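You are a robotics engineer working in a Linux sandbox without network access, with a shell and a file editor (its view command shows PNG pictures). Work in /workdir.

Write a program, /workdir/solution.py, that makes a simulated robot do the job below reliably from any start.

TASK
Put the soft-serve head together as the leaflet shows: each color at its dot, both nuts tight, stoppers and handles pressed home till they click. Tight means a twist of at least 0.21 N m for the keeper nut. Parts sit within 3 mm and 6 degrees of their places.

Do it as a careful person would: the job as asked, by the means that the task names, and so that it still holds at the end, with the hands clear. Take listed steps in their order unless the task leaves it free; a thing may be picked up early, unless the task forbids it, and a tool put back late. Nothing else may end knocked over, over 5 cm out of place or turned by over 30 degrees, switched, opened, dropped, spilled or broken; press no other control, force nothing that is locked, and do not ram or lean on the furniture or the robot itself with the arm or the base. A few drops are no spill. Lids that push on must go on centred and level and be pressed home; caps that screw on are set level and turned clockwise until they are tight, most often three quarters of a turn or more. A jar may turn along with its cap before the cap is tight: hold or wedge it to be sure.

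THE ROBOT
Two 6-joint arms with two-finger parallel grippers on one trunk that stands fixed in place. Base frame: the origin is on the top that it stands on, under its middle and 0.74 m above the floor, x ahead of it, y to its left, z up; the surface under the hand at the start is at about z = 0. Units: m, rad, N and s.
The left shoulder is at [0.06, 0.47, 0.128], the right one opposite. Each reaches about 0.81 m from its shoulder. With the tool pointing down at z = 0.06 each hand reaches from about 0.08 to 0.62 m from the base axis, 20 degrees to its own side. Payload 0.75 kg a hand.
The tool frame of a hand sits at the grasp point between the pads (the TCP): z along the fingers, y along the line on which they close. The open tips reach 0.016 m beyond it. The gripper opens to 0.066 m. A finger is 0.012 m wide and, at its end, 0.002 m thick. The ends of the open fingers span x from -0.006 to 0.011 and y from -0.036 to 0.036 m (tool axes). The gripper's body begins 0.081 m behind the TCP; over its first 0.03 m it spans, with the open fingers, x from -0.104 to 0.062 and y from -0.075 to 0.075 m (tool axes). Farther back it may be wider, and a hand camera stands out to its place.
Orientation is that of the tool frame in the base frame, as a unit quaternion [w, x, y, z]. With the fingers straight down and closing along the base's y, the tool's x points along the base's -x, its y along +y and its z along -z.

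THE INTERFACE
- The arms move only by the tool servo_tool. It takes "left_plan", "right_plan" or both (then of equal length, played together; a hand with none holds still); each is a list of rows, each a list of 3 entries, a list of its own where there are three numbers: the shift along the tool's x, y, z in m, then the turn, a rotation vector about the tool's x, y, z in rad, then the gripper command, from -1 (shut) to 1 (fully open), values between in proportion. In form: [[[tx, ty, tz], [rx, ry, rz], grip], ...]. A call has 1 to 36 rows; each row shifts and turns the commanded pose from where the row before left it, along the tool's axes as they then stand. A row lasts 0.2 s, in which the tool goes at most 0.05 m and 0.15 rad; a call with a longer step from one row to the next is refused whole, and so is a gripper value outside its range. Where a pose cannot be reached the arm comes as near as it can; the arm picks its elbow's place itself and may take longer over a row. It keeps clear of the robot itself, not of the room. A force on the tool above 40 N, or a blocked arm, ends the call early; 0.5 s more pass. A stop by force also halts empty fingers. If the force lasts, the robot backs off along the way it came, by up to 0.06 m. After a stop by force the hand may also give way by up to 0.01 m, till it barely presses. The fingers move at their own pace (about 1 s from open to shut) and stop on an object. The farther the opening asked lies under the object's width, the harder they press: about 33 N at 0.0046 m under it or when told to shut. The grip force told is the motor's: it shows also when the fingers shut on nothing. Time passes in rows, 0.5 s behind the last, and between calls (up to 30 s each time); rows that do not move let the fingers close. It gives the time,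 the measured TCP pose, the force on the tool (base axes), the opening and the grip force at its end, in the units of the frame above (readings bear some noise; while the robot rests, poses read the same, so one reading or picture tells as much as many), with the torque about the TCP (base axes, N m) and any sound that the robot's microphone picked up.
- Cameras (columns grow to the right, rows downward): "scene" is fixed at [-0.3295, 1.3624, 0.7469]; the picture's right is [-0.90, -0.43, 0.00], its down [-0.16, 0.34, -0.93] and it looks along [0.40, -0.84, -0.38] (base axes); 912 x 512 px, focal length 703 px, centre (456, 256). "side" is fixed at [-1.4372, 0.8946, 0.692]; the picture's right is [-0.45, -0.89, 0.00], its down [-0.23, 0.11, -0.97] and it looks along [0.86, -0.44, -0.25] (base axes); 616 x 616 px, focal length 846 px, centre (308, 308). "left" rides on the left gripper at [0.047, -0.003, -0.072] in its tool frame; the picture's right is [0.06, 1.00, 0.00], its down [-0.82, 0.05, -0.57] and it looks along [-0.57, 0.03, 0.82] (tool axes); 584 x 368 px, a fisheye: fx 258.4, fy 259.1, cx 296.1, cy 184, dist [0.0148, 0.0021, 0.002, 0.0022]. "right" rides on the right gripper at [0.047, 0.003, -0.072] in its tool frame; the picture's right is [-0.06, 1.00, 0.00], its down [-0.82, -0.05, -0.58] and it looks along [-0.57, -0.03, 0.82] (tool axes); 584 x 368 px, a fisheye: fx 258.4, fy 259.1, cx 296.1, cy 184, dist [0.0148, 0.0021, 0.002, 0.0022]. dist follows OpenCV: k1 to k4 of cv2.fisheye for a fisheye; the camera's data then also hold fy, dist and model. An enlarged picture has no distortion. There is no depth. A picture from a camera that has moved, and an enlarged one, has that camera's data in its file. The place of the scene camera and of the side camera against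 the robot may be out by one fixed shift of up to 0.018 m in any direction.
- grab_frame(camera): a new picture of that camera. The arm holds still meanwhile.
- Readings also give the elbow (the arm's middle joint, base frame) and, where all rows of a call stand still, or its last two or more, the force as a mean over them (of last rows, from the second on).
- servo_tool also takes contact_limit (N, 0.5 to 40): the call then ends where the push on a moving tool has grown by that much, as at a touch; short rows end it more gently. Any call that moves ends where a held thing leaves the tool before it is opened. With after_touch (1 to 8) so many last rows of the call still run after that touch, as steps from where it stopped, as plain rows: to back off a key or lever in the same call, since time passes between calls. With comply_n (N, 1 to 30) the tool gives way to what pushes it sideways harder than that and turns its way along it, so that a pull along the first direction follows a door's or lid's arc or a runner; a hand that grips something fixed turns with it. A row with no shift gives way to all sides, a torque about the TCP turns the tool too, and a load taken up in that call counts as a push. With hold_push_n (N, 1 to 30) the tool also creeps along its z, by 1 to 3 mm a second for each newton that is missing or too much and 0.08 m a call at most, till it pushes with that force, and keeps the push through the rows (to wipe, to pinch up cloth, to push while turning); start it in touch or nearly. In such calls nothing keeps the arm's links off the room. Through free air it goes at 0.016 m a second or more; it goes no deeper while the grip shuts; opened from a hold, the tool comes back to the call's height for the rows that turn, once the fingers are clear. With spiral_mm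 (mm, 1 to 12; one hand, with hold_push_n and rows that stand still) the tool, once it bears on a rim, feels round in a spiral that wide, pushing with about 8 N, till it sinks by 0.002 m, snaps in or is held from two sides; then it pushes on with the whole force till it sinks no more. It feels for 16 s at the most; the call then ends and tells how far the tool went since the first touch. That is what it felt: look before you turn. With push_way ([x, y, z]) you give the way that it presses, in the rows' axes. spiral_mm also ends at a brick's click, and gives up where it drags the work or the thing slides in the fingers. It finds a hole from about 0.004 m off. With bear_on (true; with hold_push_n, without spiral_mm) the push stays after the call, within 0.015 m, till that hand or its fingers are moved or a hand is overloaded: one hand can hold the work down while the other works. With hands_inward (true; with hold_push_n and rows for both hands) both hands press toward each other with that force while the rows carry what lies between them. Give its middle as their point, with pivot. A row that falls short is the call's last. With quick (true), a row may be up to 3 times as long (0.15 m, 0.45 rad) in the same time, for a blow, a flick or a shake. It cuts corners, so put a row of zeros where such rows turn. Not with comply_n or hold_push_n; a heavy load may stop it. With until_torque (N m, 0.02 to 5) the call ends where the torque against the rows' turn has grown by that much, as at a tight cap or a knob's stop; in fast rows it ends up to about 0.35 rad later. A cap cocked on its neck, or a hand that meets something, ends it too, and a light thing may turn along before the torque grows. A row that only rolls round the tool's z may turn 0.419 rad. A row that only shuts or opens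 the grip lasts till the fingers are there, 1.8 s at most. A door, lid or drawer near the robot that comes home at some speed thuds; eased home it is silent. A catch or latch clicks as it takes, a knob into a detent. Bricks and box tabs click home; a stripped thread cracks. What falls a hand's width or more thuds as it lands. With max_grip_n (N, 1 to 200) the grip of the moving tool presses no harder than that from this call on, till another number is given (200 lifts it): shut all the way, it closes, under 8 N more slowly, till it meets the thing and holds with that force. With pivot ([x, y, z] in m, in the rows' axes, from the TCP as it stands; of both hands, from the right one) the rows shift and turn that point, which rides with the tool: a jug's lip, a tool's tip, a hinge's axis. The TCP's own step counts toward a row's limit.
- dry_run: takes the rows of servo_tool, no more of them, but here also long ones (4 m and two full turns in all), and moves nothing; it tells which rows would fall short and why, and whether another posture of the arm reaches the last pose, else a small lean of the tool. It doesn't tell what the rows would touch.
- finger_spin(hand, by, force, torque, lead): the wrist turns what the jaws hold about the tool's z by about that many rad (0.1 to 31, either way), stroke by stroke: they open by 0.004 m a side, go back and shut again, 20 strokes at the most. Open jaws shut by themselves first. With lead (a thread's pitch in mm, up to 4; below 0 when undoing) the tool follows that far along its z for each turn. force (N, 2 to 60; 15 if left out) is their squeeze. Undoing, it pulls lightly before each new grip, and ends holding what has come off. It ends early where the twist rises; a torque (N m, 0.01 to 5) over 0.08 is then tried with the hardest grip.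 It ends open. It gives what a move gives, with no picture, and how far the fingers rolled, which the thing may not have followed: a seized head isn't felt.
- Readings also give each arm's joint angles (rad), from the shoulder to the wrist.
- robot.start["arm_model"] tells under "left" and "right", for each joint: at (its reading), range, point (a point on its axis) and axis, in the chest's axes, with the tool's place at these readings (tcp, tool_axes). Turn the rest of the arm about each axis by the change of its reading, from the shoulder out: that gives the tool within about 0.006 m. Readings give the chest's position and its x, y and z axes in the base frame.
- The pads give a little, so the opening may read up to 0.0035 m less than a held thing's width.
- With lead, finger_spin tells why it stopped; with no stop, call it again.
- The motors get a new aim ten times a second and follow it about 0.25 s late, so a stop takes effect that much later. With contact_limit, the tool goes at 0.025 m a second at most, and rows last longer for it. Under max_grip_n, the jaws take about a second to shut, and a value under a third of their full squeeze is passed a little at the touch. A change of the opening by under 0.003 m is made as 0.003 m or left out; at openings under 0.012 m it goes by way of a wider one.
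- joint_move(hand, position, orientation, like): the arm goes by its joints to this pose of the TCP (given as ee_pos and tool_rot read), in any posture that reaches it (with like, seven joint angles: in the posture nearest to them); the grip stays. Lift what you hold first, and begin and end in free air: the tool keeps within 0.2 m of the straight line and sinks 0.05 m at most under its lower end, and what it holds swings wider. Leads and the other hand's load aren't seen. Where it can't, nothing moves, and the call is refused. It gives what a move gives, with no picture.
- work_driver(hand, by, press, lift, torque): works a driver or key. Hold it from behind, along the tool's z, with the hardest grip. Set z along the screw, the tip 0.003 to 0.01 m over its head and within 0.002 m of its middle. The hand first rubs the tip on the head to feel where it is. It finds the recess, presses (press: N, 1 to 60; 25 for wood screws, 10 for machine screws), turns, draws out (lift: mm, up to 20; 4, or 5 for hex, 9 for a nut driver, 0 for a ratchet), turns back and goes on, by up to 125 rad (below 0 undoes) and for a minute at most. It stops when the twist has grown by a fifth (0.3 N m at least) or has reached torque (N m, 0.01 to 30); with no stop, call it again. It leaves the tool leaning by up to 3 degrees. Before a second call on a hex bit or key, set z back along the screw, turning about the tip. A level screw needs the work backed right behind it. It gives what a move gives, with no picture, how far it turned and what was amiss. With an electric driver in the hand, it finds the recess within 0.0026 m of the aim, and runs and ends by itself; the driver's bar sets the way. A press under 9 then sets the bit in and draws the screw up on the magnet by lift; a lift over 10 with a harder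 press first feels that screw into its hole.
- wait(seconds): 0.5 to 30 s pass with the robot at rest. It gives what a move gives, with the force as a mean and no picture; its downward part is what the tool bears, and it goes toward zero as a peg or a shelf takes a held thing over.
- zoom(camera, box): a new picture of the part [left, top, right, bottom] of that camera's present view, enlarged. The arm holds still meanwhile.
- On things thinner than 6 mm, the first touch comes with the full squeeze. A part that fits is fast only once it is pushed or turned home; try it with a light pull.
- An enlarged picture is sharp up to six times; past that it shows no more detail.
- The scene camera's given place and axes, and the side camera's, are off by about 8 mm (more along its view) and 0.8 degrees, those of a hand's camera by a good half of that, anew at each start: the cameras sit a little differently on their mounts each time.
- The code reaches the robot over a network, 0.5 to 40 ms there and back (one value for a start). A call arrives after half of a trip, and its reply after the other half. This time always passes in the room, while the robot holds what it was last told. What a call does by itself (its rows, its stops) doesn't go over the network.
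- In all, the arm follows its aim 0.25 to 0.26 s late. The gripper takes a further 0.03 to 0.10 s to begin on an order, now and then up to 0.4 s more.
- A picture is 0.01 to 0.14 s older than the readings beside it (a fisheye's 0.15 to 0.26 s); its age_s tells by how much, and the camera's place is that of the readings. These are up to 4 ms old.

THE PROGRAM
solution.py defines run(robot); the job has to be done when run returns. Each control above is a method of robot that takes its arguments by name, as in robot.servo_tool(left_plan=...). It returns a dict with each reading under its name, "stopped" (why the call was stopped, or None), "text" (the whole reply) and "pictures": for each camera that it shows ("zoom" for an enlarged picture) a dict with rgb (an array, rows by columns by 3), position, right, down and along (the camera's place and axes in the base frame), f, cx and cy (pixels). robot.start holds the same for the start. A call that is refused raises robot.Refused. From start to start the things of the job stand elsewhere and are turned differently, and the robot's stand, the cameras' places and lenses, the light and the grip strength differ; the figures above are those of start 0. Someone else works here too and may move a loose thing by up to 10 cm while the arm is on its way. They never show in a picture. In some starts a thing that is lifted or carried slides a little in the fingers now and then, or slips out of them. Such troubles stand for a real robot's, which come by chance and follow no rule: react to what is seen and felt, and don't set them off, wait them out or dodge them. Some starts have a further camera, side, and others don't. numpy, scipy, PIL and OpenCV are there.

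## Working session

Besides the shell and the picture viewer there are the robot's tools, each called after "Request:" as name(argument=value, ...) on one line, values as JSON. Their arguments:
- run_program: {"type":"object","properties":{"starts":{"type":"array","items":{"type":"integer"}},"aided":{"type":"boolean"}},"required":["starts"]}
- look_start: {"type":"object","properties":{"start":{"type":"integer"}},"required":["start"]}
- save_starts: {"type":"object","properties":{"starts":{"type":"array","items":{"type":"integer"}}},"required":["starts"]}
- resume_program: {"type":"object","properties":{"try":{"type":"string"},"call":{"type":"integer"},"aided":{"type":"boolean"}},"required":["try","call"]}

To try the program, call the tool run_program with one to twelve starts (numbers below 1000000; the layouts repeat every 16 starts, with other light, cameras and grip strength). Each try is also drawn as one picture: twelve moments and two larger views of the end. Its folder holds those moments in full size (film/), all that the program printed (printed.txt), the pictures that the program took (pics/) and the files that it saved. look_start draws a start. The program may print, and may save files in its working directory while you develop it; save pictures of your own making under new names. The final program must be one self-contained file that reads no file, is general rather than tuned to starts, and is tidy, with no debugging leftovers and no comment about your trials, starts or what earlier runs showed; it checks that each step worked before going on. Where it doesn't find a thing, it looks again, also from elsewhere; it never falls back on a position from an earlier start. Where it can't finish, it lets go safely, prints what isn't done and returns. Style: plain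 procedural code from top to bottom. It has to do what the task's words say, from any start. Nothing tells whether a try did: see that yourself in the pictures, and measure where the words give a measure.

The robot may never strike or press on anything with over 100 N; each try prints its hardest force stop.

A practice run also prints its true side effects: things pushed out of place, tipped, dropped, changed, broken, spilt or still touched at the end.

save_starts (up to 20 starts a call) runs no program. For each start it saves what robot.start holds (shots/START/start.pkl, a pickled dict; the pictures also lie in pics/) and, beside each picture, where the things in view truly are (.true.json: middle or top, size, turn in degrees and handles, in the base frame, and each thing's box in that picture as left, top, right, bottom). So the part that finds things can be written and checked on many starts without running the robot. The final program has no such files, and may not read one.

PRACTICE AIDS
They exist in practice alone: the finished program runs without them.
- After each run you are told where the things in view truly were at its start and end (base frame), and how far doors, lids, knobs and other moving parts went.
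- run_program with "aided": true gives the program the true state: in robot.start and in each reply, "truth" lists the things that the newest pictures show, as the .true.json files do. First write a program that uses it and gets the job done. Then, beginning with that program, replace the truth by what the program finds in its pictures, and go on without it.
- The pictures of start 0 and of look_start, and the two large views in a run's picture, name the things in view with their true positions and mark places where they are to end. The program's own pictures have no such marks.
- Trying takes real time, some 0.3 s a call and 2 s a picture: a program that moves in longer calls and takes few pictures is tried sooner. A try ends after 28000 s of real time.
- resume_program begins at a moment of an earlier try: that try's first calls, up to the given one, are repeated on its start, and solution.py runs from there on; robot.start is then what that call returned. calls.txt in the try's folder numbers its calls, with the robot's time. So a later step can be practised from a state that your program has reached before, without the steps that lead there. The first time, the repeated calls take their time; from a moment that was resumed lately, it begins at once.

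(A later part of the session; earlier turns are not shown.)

Request:
run_program(starts=[48,49,50,51,52,53,55,56,57,60,61,63], aided=true)

```text
start 48: the program ran to its end; ended at 1635 s after 975 calls; force stops 0; side effects: none; picture: runs/023_start48/film.png
truly, at the start (base frame, m): chocolate draw valve middle [0.435, 0.255, 0.072], turned -87.0 degrees; return spring middle [0.074, 0.112, 0.015], turned 5.0 degrees; twist draw valve middle [0.43, 0.367, 0.072], turned -87.0 degrees; return spring middle [0.466, 0.158, 0.015], turned -120.0 degrees; vanilla draw valve middle [0.433, 0.311, 0.072], turned -87.0 degrees; return spring middle [0.24, 0.253, 0.015], turned -50.0 degrees; keeper bar middle [0.23, 0.008, 0.018], turned -63.0 degrees; chocolate draw handle middle [0.447, -0.299, 0.012], turned -32.0 degrees; twist draw handle middle [0.331, -0.457, 0.012], turned -95.0 degrees; vanilla draw handle middle [0.292, -0.173, 0.02], turned 0.0 degrees; prime stopper middle [0.212, -0.12, 0.009], turned -102.0 degrees; keeper nut middle [0.278, -0.269, 0.018], turned 151.0 degrees; prime stopper middle [0.271, -0.222, 0.017], turned 59.0 degrees; keeper nut middle [0.413, -0.392, 0.01], turned 25.0 degrees; bar rest middle [0.23, 0.008, 0.007], turned -63.0 degrees; handle board middle [0.284, -0.246, 0.015], turned -84.0 degrees
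truly, at the end (base frame, m): chocolate draw valve middle [0.33, 0.047, 0.114], turned -18.0 degrees; return spring middle [0.33, 0.047, 0.127], turned 43.0 degrees; twist draw valve middle [0.33, -0.001, 0.114], turned -130.0 degrees; return spring middle [0.331, -0.048, 0.127], turned -57.0 degrees; vanilla draw valve middle [0.331, -0.048, 0.114], turned -130.0 degrees; return spring middle [0.329, 0.0, 0.127], turned 111.0 degrees; keeper bar middle [0.33, 0.0, 0.146], turned 90.0 degrees; chocolate draw handle middle [0.33, 0.047, 0.198], turned -166.0 degrees; twist draw handle middle [0.33, -0.001, 0.198], turned -155.0 degrees; vanilla draw handle middle [0.331, -0.048, 0.198], turned 165.0 degrees; prime stopper middle [0.378, 0.062, 0.1], turned -155.0 degrees; keeper nut middle [0.33, 0.098, 0.16], turned -150.0 degrees; prime stopper middle [0.378, -0.062, 0.1], turned -56.0 degrees; keeper nut middle [0.33, -0.098, 0.16], turned 48.0 degrees; valve board middle [0.388, 0.31, 0.014], turned -88.0 degrees; handle board middle [0.284, -0.246, 0.015], turned -84.0 degrees
The head is assembled.

start 49: the program ran to its end; ended at 1619 s after 984 calls; force stops 0; side effects: none; picture: runs/023_start49/film.png
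truly, at the start (base frame, m): chocolate draw valve middle [0.406, 0.276, 0.072], turned -113.0 degrees; return spring middle [0.179, 0.292, 0.015], turned 133.0 degrees; twist draw valve middle [0.45, 0.379, 0.072], turned -113.0 degrees; return spring middle [0.112, 0.265, 0.015], turned -80.0 degrees; vanilla draw valve middle [0.428, 0.327, 0.072], turned -113.0 degrees; return spring middle [0.448, 0.066, 0.015], turned 76.0 degrees; keeper bar middle [0.19, 0.145, 0.018], turned -87.0 degrees; chocolate draw handle middle [0.443, -0.242, 0.02], turned -55.0 degrees; twist draw handle middle [0.521, -0.28, 0.012], turned 39.0 degrees; vanilla draw handle middle [0.389, -0.054, 0.012], turned -79.0 degrees; prime stopper middle [0.234, -0.022, 0.009], turned -91.0 degrees; keeper nut middle [0.342, -0.225, 0.018], turned -102.0 degrees; prime stopper middle [0.244, -0.189, 0.009], turned -153.0 degrees; keeper nut middle [0.216, -0.26, 0.01], turned 144.0 degrees; bar rest middle [0.19, 0.145, 0.007], turned -87.0 degrees; valve board middle [0.39, 0.344, 0.014], turned -113.0 degrees
truly, at the end (base frame, m): chocolate draw valve middle [0.33, 0.149, 0.114], turned -131.0 degrees; return spring middle [0.331, 0.1, 0.127], turned 123.0 degrees; twist draw valve middle [0.33, 0.1, 0.114], turned -154.0 degrees; return spring middle [0.331, 0.149, 0.127], turned -61.0 degrees; vanilla draw valve middle [0.33, 0.053, 0.114], turned -157.0 degrees; return spring middle [0.331, 0.053, 0.127], turned -177.0 degrees; keeper bar middle [0.329, 0.101, 0.146], turned -90.0 degrees; chocolate draw handle middle [0.33, 0.149, 0.198], turned -134.0 degrees; twist draw handle middle [0.33, 0.1, 0.198], turned -124.0 degrees; vanilla draw handle middle [0.33, 0.053,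 0.198], turned -124.0 degrees; prime stopper middle [0.378, 0.162, 0.1], turned 66.0 degrees; keeper nut middle [0.33, 0.198, 0.16], turned -47.0 degrees; prime stopper middle [0.378, 0.038, 0.1], turned -60.0 degrees; keeper nut middle [0.33, 0.002, 0.16], turned 45.0 degrees; valve board middle [0.39, 0.344, 0.014], turned -113.0 degrees
The head is assembled.

start 50: the program ran to its end; ended at 520 s after 212 calls; force stops 0; side effects: none; picture: runs/023_start50/film.png
truly, at the start (base frame, m): chocolate draw valve middle [0.359, 0.222, 0.072], turned -102.0 degrees; return spring middle [0.215, 0.447, 0.015], turned 1.0 degrees; twist draw valve middle [0.382, 0.332, 0.072], turned -102.0 degrees; return spring middle [0.153, 0.201, 0.015], turned -156.0 degrees; vanilla draw valve middle [0.371, 0.277, 0.072], turned -102.0 degrees; return spring middle [0.165, 0.247, 0.015], turned 3.0 degrees; keeper bar middle [0.175, 0.029, 0.018], turned -70.0 degrees; chocolate draw handle middle [0.332, -0.225, 0.042], turned -90.0 degrees; twist draw handle middle [0.239, -0.404, 0.012], turned -94.0 degrees; vanilla draw handle middle [0.291, -0.192, 0.02], turned -133.0 degrees; prime stopper middle [0.085, -0.091, 0.009], turned 43.0 degrees; keeper nut middle [0.115, -0.229, 0.01], turned -141.0 degrees; prime stopper middle [0.152, -0.132, 0.009], turned -118.0 degrees; keeper nut middle [0.342, -0.378, 0.01], turned 28.0 degrees; soft-serve head leaflet middle [0.516, -0.075, 0.133], turned -98.0 degrees; valve board middle [0.329, 0.286, 0.014], turned -102.0 degrees
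truly, at the end (base frame, m): chocolate draw valve middle [0.359, 0.222, 0.072], turned -102.0 degrees; return spring middle [0.215, 0.447, 0.015], turned 1.0 degrees; twist draw valve middle [0.382, 0.332, 0.072], turned -102.0 degrees; return spring middle [0.153, 0.201, 0.015], turned -156.0 degrees; vanilla draw valve middle [0.371, 0.277, 0.072], turned -102.0 degrees; return spring middle [0.165, 0.247, 0.015], turned 3.0 degrees; keeper bar middle [0.175, 0.029, 0.018], turned -70.0 degrees; chocolate draw handle middle [0.332, -0.225, 0.042], turned -90.0 degrees; twist draw handle middle [0.239, -0.404, 0.012], turned -94.0 degrees; vanilla draw handle middle [0.291, -0.192, 0.02], turned -133.0 degrees; prime stopper middle [0.085, -0.091, 0.009], turned 43.0 degrees; keeper nut middle [0.115, -0.229, 0.01], turned -141.0 degrees; prime stopper middle [0.622, -0.363, 0.009], turned -71.0 degrees; keeper nut middle [0.342, -0.378, 0.01], turned 28.0 degrees; valve board middle [0.329, 0.286, 0.014], turned -102.0 degrees
Stopped: the stopper could not be fitted
Not done: metal bar, brown valve, blue valve, yellow valve, brown handle, blue handle, yellow handle, red stopper, red stopper, black nut, black nut, coil spring, coil spring, coil spring

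start 51: the program ran to its end; ended at 875 s after 548 calls; force stops 0; side effects: none; picture: runs/023_start51/film.png
truly, at the start (base frame, m): chocolate draw valve middle [0.4, 0.223, 0.072], turned -92.0 degrees; return spring middle [0.289, 0.412, 0.015], turned -28.0 degrees; twist draw valve middle [0.404, 0.335, 0.072], turned -92.0 degrees; return spring middle [0.249, 0.07, 0.015], turned -135.0 degrees; vanilla draw valve middle [0.402, 0.279, 0.072], turned -92.0 degrees; return spring middle [0.282, -0.072, 0.017], turned 104.0 degrees; keeper bar middle [0.184, 0.04, 0.018], turned -89.0 degrees; chocolate draw handle middle [0.376, -0.31, 0.02], turned -175.0 degrees; twist draw handle middle [0.427, -0.402, 0.019], turned 27.0 degrees; vanilla draw handle middle [0.362, -0.176, 0.012], turned -115.0 degrees; prime stopper middle [0.22, -0.137, 0.009], turned 34.0 degrees; keeper nut middle [0.128, -0.212, 0.01], turned -167.0 degrees; prime stopper middle [0.21, -0.203, 0.009], turned 48.0 degrees; keeper nut middle [0.258, -0.302, 0.01], turned -3.0 degrees; valve board middle [0.36, 0.281, 0.014], turned -92.0 degrees; bar rest middle [0.184, 0.04, 0.007], turned -89.0 degrees
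truly, at the end (base frame, m): chocolate draw valve middle [0.33, 0.047, 0.114], turned -110.0 degrees; return spring middle [0.33, 0.047, 0.127], turned -70.0 degrees; twist draw valve middle [0.33, 0.0, 0.114], turned -138.0 degrees; return spring middle [0.33, 0.0, 0.127], turned -78.0 degrees; vanilla draw valve middle [0.33, -0.048, 0.114], turned -88.0 degrees; return spring middle [0.33, -0.047, 0.127], turned -148.0 degrees; keeper bar middle [0.33, -0.001, 0.146], turned -90.0 degrees; chocolate draw handle middle [0.376, -0.31, 0.02], turned -175.0 degrees; twist draw handle middle [0.427, -0.402, 0.019], turned 27.0 degrees; vanilla draw handle middle [0.362, -0.176, 0.012], turned -115.0 degrees; prime stopper middle [0.378, 0.062, 0.1], turned -79.0 degrees; keeper nut middle [0.145, 0.211, 0.01], turned 69.0 degrees; prime stopper middle [0.378, -0.062, 0.1], turned -28.0 degrees; keeper nut middle [0.258, -0.302, 0.01], turned -3.0 degrees; valve board middle [0.36, 0.281, 0.014], turned -92.0 degrees; handle board middle [0.388, -0.299, 0.015], turned -99.0 degrees
Stopped: the nut could not be fitted
Not done: brown handle, blue handle, yellow handle, black nut, black nut

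start 52: the program ran to its end; ended at 1344 s after 828 calls; force stops 0; side effects: none; picture: runs/023_start52/film.png
truly, at the start (base frame, m): chocolate draw valve middle [0.301, 0.205, 0.072], turned -89.0 degrees; return spring middle [0.305, 0.427, 0.015], turned 142.0 degrees; twist draw valve middle [0.3, 0.317, 0.072], turned -89.0 degrees; return spring middle [0.421, 0.175, 0.015], turned -95.0 degrees; vanilla draw valve middle [0.3, 0.261, 0.072], turned -89.0 degrees; return spring middle [0.462, -0.037, 0.015], turned -4.0 degrees; keeper bar middle [0.211, 0.041, 0.018], turned -94.0 degrees; chocolate draw handle middle [0.468, -0.123, 0.012], turned 79.0 degrees; twist draw handle middle [0.294, -0.31, 0.02], turned -26.0 degrees; vanilla draw handle middle [0.274, -0.229, 0.02], turned -81.0 degrees; prime stopper middle [0.24, -0.113, 0.009], turned 56.0 degrees; keeper nut middle [0.227, -0.331, 0.018], turned -91.0 degrees; prime stopper middle [0.191, -0.238, 0.017], turned -58.0 degrees; keeper nut middle [0.226, -0.383, 0.018], turned -91.0 degrees; valve board middle [0.258, 0.26, 0.014], turned -89.0 degrees; bar rest middle [0.211, 0.041, 0.007], turned -94.0 degrees
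truly, at the end (base frame, m): chocolate draw valve middle [0.33, 0.048, 0.114], turned -101.0 degrees; return spring middle [0.33, 0.048, 0.127], turned 102.0 degrees; twist draw valve middle [0.33, 0.0, 0.114], turned -122.0 degrees; return spring middle [0.331, 0.0, 0.127], turned -106.0 degrees; vanilla draw valve middle [0.33, -0.048, 0.114], turned -78.0 degrees; return spring middle [0.331, -0.047, 0.127], turned -107.0 degrees; keeper bar middle [0.33, 0.001, 0.146], turned -90.0 degrees; chocolate draw handle middle [0.33, 0.048, 0.198], turned -74.0 degrees; twist draw handle middle [0.33, 0.0, 0.198], turned -135.0 degrees; vanilla draw handle middle [0.33, -0.048, 0.198], turned -134.0 degrees; prime stopper middle [0.378, 0.062, 0.1], turned -92.0 degrees; keeper nut middle [0.33, 0.098, 0.16], turned 101.0 degrees; prime stopper middle [0.378, -0.062, 0.1], turned -74.0 degrees; keeper nut middle [0.33, -0.098, 0.16], turned -77.0 degrees; handle board middle [0.267, -0.314, 0.015], turned -91.0 degrees; valve board middle [0.258, 0.26, 0.014], turned -89.0 degrees
The head is assembled.

start 53: the program ran to its end; ended at 1377 s after 860 calls; force stops 0; side effects: none; picture: runs/023_start53/film.png
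truly, at the start (base frame, m): chocolate draw valve middle [0.403, 0.314, 0.072], turned -77.0 degrees; return spring middle [0.331, 0.557, 0.015], turned -12.0 degrees; twist draw valve middle [0.378, 0.423, 0.072], turned -77.0 degrees; return spring middle [0.11, 0.296, 0.015], turned -37.0 degrees; vanilla draw valve middle [0.391, 0.369, 0.072], turned -77.0 degrees; return spring middle [0.272, 0.137, 0.015], turned -124.0 degrees; keeper bar middle [0.182, 0.069, 0.018], turned -93.0 degrees; chocolate draw handle middle [0.398, -0.231, 0.02], turned -100.0 degrees; twist draw handle middle [0.386, -0.327, 0.016], turned -159.0 degrees; vanilla draw handle middle [0.402, -0.138, 0.02], turned -80.0 degrees; prime stopper middle [0.367, -0.06, 0.009], turned 90.0 degrees; keeper nut middle [0.349, -0.274, 0.018], turned 142.0 degrees; prime stopper middle [0.304, -0.228, 0.017], turned -166.0 degrees; keeper nut middle [0.087, -0.264, 0.01], turned -20.0 degrees; bar rest middle [0.182, 0.069, 0.007], turned -93.0 degrees; handle board middle [0.384, -0.212, 0.015], turned -98.0 degrees
truly, at the end (base frame, m): chocolate draw valve middle [0.33, 0.148, 0.114], turned -104.0 degrees; return spring middle [0.33, 0.149, 0.127], turned -71.0 degrees; twist draw valve middle [0.33, 0.1, 0.114], turned -125.0 degrees; return spring middle [0.331, 0.099, 0.127], turned -17.0 degrees; vanilla draw valve middle [0.33, 0.052, 0.114], turned -129.0 degrees; return spring middle [0.33, 0.052, 0.127], turned -152.0 degrees; keeper bar middle [0.329, 0.1, 0.146], turned -90.0 degrees; chocolate draw handle middle [0.33, 0.148, 0.198], turned 169.0 degrees; twist draw handle middle [0.33, 0.1, 0.198], turned -125.0 degrees; vanilla draw handle middle [0.33, 0.052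, 0.198], turned -116.0 degrees; prime stopper middle [0.378, 0.162, 0.1], turned 47.0 degrees; keeper nut middle [0.33, 0.198, 0.16], turned -82.0 degrees; prime stopper middle [0.378, 0.038, 0.1], turned -75.0 degrees; keeper nut middle [0.33, 0.002, 0.16], turned -156.0 degrees; valve board middle [0.35, 0.359, 0.014], turned -77.0 degrees
The head is assembled.

start 55: the program ran to its end; ended at 1263 s after 785 calls; force stops 0; side effects: none; picture: runs/023_start55/film.png
truly, at the start (base frame, m): chocolate draw valve middle [0.309, 0.229, 0.072], turned -89.0 degrees; return spring middle [0.391, 0.188, 0.015], turned 26.0 degrees; twist draw valve middle [0.307, 0.341, 0.072], turned -89.0 degrees; return spring middle [0.188, 0.256, 0.023], turned 32.0 degrees; vanilla draw valve middle [0.308, 0.285, 0.072], turned -89.0 degrees; return spring middle [0.211, 0.122, 0.015], turned 140.0 degrees; keeper bar middle [0.185, -0.022, 0.018], turned -98.0 degrees; chocolate draw handle middle [0.472, -0.211, 0.012], turned -7.0 degrees; twist draw handle middle [0.327, -0.415, 0.016], turned 175.0 degrees; vanilla draw handle middle [0.4, -0.216, 0.019], turned -79.0 degrees; prime stopper middle [0.29, -0.152, 0.009], turned 30.0 degrees; keeper nut middle [0.3, -0.358, 0.018], turned 101.0 degrees; prime stopper middle [0.308, -0.266, 0.017], turned -134.0 degrees; keeper nut middle [0.244, -0.388, 0.018], turned 117.0 degrees; handle board middle [0.313, -0.299, 0.015], turned -90.0 degrees; bar rest middle [0.185, -0.022, 0.007], turned -98.0 degrees
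truly, at the end (base frame, m): chocolate draw valve middle [0.33, 0.048, 0.114], turned -101.0 degrees; return spring middle [0.33, -0.001, 0.127], turned 97.0 degrees; twist draw valve middle [0.33, 0.0, 0.114], turned -129.0 degrees; return spring middle [0.33, 0.048, 0.127], turned 30.0 degrees; vanilla draw valve middle [0.33, -0.048, 0.114], turned -80.0 degrees; return spring middle [0.33, -0.048, 0.127], turned 156.0 degrees; keeper bar middle [0.33, -0.001, 0.146], turned -90.0 degrees; chocolate draw handle middle [0.33, 0.048, 0.198], turned -166.0 degrees; twist draw handle middle [0.33, 0.0, 0.198], turned -135.0 degrees; vanilla draw handle middle [0.33, -0.048, 0.198], turned -176.0 degrees; prime stopper middle [0.378, 0.062, 0.1], turned -85.0 degrees; keeper nut middle [0.33, 0.098, 0.16], turned 101.0 degrees; prime stopper middle [0.378, -0.062, 0.1], turned -17.0 degrees; keeper nut middle [0.33, -0.098, 0.16], turned 134.0 degrees; handle board middle [0.313, -0.299, 0.015], turned -90.0 degrees; valve board middle [0.266, 0.284, 0.014], turned -89.0 degrees
The head is assembled.

start 56: the program ran to its end; ended at 1392 s after 820 calls; force stops 0; side effects: none; picture: runs/023_start56/film.png
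truly, at the start (base frame, m): chocolate draw valve middle [0.295, 0.193, 0.072], turned -120.0 degrees; return spring middle [0.342, 0.11, 0.015], turned -25.0 degrees; twist draw valve middle [0.351, 0.289, 0.072], turned -120.0 degrees; return spring middle [0.214, 0.031, 0.011], turned -97.0 degrees; vanilla draw valve middle [0.323, 0.241, 0.072], turned -120.0 degrees; return spring middle [0.067, -0.102, 0.015], turned 166.0 degrees; keeper bar middle [0.17, -0.07, 0.018], turned -86.0 degrees; chocolate draw handle middle [0.35, -0.37, 0.02], turned -4.0 degrees; twist draw handle middle [0.382, -0.432, 0.02], turned 126.0 degrees; vanilla draw handle middle [0.299, -0.197, 0.014], turned -40.0 degrees; prime stopper middle [0.09, -0.165, 0.009], turned -80.0 degrees; keeper nut middle [0.13, -0.277, 0.014], turned 91.0 degrees; prime stopper middle [0.177, -0.237, 0.009], turned 144.0 degrees; keeper nut middle [0.03, -0.257, 0.01], turned 96.0 degrees; handle board middle [0.334, -0.347, 0.015], turned -79.0 degrees; bar rest middle [0.17, -0.07, 0.007], turned -86.0 degrees
truly, at the end (base frame, m): chocolate draw valve middle [0.28, -0.002, 0.114], turned -131.0 degrees; return spring middle [0.28, -0.05, 0.127], turned -23.0 degrees; twist draw valve middle [0.28, -0.05, 0.114], turned -158.0 degrees; return spring middle [0.279, -0.097, 0.127], turned -97.0 degrees; vanilla draw valve middle [0.28, -0.098, 0.114], turned -177.0 degrees; keeper bar middle [0.28, -0.051, 0.146], turned -90.0 degrees; chocolate draw handle middle [0.28, -0.002, 0.198], turned -40.0 degrees; twist draw handle middle [0.28, -0.05, 0.198], turned -104.0 degrees; vanilla draw handle middle [0.28, -0.098, 0.198], turned -90.0 degrees; prime stopper middle [0.328, -0.112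, 0.1], turned -17.0 degrees; keeper nut middle [0.28, 0.048, 0.16], turned 96.0 degrees; prime stopper middle [0.328, 0.012, 0.1], turned -39.0 degrees; keeper nut middle [0.28, -0.148, 0.16], turned 40.0 degrees; handle board middle [0.334, -0.347, 0.015], turned -79.0 degrees; valve board middle [0.286, 0.262, 0.014], turned -120.0 degrees
The head is assembled.

start 57: the program ran to its end; ended at 1469 s after 893 calls; force stops 0; side effects: none; picture: runs/023_start57/film.png
truly, at the start (base frame, m): chocolate draw valve middle [0.35, 0.127, 0.072], turned -105.0 degrees; return spring middle [0.422, 0.345, 0.015], turned -59.0 degrees; twist draw valve middle [0.378, 0.236, 0.072], turned -105.0 degrees; return spring middle [0.286, 0.14, 0.023], turned 148.0 degrees; vanilla draw valve middle [0.364, 0.182, 0.072], turned -105.0 degrees; return spring middle [0.497, 0.264, 0.015], turned -153.0 degrees; keeper bar middle [0.194, -0.095, 0.018], turned -99.0 degrees; chocolate draw handle middle [0.339, -0.352, 0.02], turned 83.0 degrees; twist draw handle middle [0.43, -0.395, 0.02], turned 163.0 degrees; vanilla draw handle middle [0.446, -0.301, 0.019], turned -103.0 degrees; prime stopper middle [0.277, -0.184, 0.009], turned 100.0 degrees; keeper nut middle [0.274, -0.326, 0.018], turned 12.0 degrees; prime stopper middle [0.233, -0.269, 0.009], turned -14.0 degrees; keeper nut middle [0.124, -0.31, 0.01], turned 25.0 degrees; valve board middle [0.323, 0.192, 0.014], turned -105.0 degrees; bar rest middle [0.194, -0.095, 0.007], turned -99.0 degrees
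truly, at the end (base frame, m): chocolate draw valve middle [0.33, -0.003, 0.114], turned -115.0 degrees; return spring middle [0.329, -0.002, 0.127], turned -88.0 degrees; twist draw valve middle [0.33, -0.05, 0.114], turned -103.0 degrees; return spring middle [0.33, -0.099, 0.127], turned 143.0 degrees; vanilla draw valve middle [0.33, -0.099, 0.114], turned -20.0 degrees; return spring middle [0.331, -0.05, 0.127], turned -96.0 degrees; keeper bar middle [0.329, -0.051, 0.146], turned -90.0 degrees; chocolate draw handle middle [0.33, -0.003, 0.198], turned 104.0 degrees; twist draw handle middle [0.33, -0.05, 0.198], turned -166.0 degrees; vanilla draw handle middle [0.33, -0.099, 0.198], turned -164.0 degrees; prime stopper middle [0.378, 0.012, 0.1], turned -64.0 degrees; keeper nut middle [0.33, 0.048, 0.16], turned -170.0 degrees; prime stopper middle [0.378, -0.112, 0.1], turned -114.0 degrees; keeper nut middle [0.33, -0.148, 0.16], turned -11.0 degrees; handle board middle [0.358, -0.328, 0.015], turned -90.0 degrees
The head is assembled.

start 60: the program ran to its end; ended at 1523 s after 905 calls; force stops 0; side effects: none; picture: runs/023_start60/film.png
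truly, at the start (base frame, m): chocolate draw valve middle [0.457, 0.112, 0.072], turned -88.0 degrees; return spring middle [0.362, 0.278, 0.011], turned -179.0 degrees; twist draw valve middle [0.453, 0.224, 0.072], turned -88.0 degrees; return spring middle [0.155, 0.039, 0.015], turned -78.0 degrees; vanilla draw valve middle [0.455, 0.168, 0.072], turned -88.0 degrees; return spring middle [0.241, 0.113, 0.015], turned -2.0 degrees; keeper bar middle [0.246, -0.038, 0.018], turned -98.0 degrees; chocolate draw handle middle [0.435, -0.388, 0.017], turned -51.0 degrees; twist draw handle middle [0.502, -0.51, 0.012], turned -71.0 degrees; vanilla draw handle middle [0.446, -0.263, 0.012], turned 62.0 degrees; prime stopper middle [0.247, -0.282, 0.012], turned 82.0 degrees; keeper nut middle [0.355, -0.375, 0.018], turned -16.0 degrees; prime stopper middle [0.279, -0.328, 0.017], turned 169.0 degrees; keeper nut middle [0.265, -0.449, 0.018], turned -107.0 degrees; handle board middle [0.343, -0.361, 0.015], turned -89.0 degrees; bar rest middle [0.246, -0.038, 0.007], turned -98.0 degrees
truly, at the end (base frame, m): chocolate draw valve middle [0.33, -0.052, 0.114], turned -110.0 degrees; return spring middle [0.33, -0.053, 0.127], turned -69.0 degrees; twist draw valve middle [0.33, -0.1, 0.114], turned 122.0 degrees; return spring middle [0.33, -0.149, 0.127], turned -96.0 degrees; vanilla draw valve middle [0.33, -0.149, 0.114], turned 168.0 degrees; return spring middle [0.329, -0.101, 0.127], turned -42.0 degrees; keeper bar middle [0.331, -0.1, 0.146], turned 90.0 degrees; chocolate draw handle middle [0.33, -0.052, 0.198], turned 155.0 degrees; twist draw handle middle [0.33, -0.1, 0.198], turned 145.0 degrees; vanilla draw handle middle [0.33,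 -0.149, 0.198], turned 106.0 degrees; prime stopper middle [0.378, -0.038, 0.1], turned -27.0 degrees; keeper nut middle [0.33, -0.002, 0.16], turned -74.0 degrees; prime stopper middle [0.378, -0.162, 0.1], turned -59.0 degrees; keeper nut middle [0.33, -0.198, 0.16], turned -81.0 degrees; handle board middle [0.343, -0.361, 0.015], turned -89.0 degrees
The head is assembled.

start 61: the program ran to its end; ended at 1227 s after 762 calls; force stops 0; side effects: none; picture: runs/023_start61/film.png
truly, at the start (base frame, m): chocolate draw valve middle [0.393, 0.299, 0.072], turned -84.0 degrees; return spring middle [0.328, 0.454, 0.011], turned -172.0 degrees; twist draw valve middle [0.382, 0.41, 0.072], turned -84.0 degrees; return spring middle [0.27, 0.174, 0.011], turned -100.0 degrees; vanilla draw valve middle [0.388, 0.355, 0.072], turned -84.0 degrees; return spring middle [0.176, 0.224, 0.015], turned -68.0 degrees; keeper bar middle [0.189, 0.063, 0.018], turned -73.0 degrees; chocolate draw handle middle [0.44, -0.22, 0.019], turned -117.0 degrees; twist draw handle middle [0.443, -0.363, 0.012], turned 156.0 degrees; vanilla draw handle middle [0.414, -0.119, 0.017], turned 150.0 degrees; prime stopper middle [0.284, -0.135, 0.017], turned 63.0 degrees; keeper nut middle [0.22, -0.127, 0.01], turned 71.0 degrees; prime stopper middle [0.312, -0.199, 0.029], turned -93.0 degrees; keeper nut middle [0.381, -0.262, 0.018], turned 9.0 degrees; handle board middle [0.352, -0.229, 0.015], turned -93.0 degrees; bar rest middle [0.189, 0.063, 0.007], turned -73.0 degrees
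truly, at the end (base frame, m): chocolate draw valve middle [0.33, 0.098, 0.114], turned -107.0 degrees; return spring middle [0.331, 0.098, 0.127], turned -60.0 degrees; twist draw valve middle [0.33, 0.05, 0.114], turned -124.0 degrees; return spring middle [0.329, 0.001, 0.127], turned 139.0 degrees; vanilla draw valve middle [0.33, 0.002, 0.114], turned -128.0 degrees; return spring middle [0.331, 0.049, 0.127], turned -77.0 degrees; keeper bar middle [0.329, 0.05, 0.146], turned -90.0 degrees; chocolate draw handle middle [0.33, 0.098, 0.198], turned -166.0 degrees; twist draw handle middle [0.33, 0.05, 0.198], turned 31.0 degrees; vanilla draw handle middle [0.33, 0.002, 0.198], turned -145.0 degrees; prime stopper middle [0.378, 0.112, 0.1], turned 55.0 degrees; keeper nut middle [0.33, 0.148, 0.16], turned 20.0 degrees; prime stopper middle [0.378, -0.012, 0.1], turned 63.0 degrees; keeper nut middle [0.33, -0.048, 0.16], turned 74.0 degrees; valve board middle [0.346, 0.35, 0.014], turned -84.0 degrees
The head is assembled.

start 63: the program ran to its end; ended at 1526 s after 969 calls; force stops 0; side effects: none; picture: runs/023_start63/film.png
truly, at the start (base frame, m): chocolate draw valve middle [0.346, 0.191, 0.072], turned -84.0 degrees; return spring middle [0.175, 0.112, 0.015], turned 141.0 degrees; twist draw valve middle [0.335, 0.303, 0.072], turned -84.0 degrees; return spring middle [0.182, 0.28, 0.011], turned -74.0 degrees; vanilla draw valve middle [0.341, 0.247, 0.072], turned -84.0 degrees; return spring middle [0.19, 0.406, 0.015], turned 57.0 degrees; keeper bar middle [0.233, 0.005, 0.018], turned -92.0 degrees; chocolate draw handle middle [0.563, -0.228, 0.012], turned -9.0 degrees; twist draw handle middle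 [0.406, -0.301, 0.042], turned -76.0 degrees; vanilla draw handle middle [0.487, -0.213, 0.012], turned -172.0 degrees; prime stopper middle [0.346, -0.174, 0.017], turned 77.0 degrees; keeper nut middle [0.4, -0.395, 0.01], turned 16.0 degrees; prime stopper middle [0.304, -0.236, 0.029], turned -76.0 degrees; keeper nut middle [0.362, -0.458, 0.01], turned -29.0 degrees; bar rest middle [0.233, 0.005, 0.007], turned -92.0 degrees; valve board middle [0.299, 0.243, 0.014], turned -84.0 degrees
truly, at the end (base frame, m): chocolate draw valve middle [0.33, 0.047, 0.114], turned -106.0 degrees; return spring middle [0.331, -0.047, 0.127], turned 149.0 degrees; twist draw valve middle [0.33, 0.0, 0.114], turned -113.0 degrees; return spring middle [0.331, 0.0, 0.127], turned 138.0 degrees; vanilla draw valve middle [0.33, -0.048, 0.114], turned -105.0 degrees; return spring middle [0.33, 0.048, 0.127], turned -14.0 degrees; keeper bar middle [0.33, -0.001, 0.146], turned -90.0 degrees; chocolate draw handle middle [0.33, 0.047, 0.198], turned -140.0 degrees; twist draw handle middle [0.33, 0.0, 0.198], turned -45.0 degrees; vanilla draw handle middle [0.33, -0.048, 0.198], turned 45.0 degrees; prime stopper middle [0.378, 0.062, 0.1], turned -105.0 degrees; keeper nut middle [0.33, 0.098, 0.16], turned 105.0 degrees; prime stopper middle [0.378, -0.062, 0.1], turned -65.0 degrees; keeper nut middle [0.33, -0.098, 0.16], turned 2.0 degrees; handle board middle [0.348, -0.256, 0.015], turned -76.0 degrees; valve board middle [0.299, 0.243, 0.014], turned -84.0 degrees
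The head is assembled.
```

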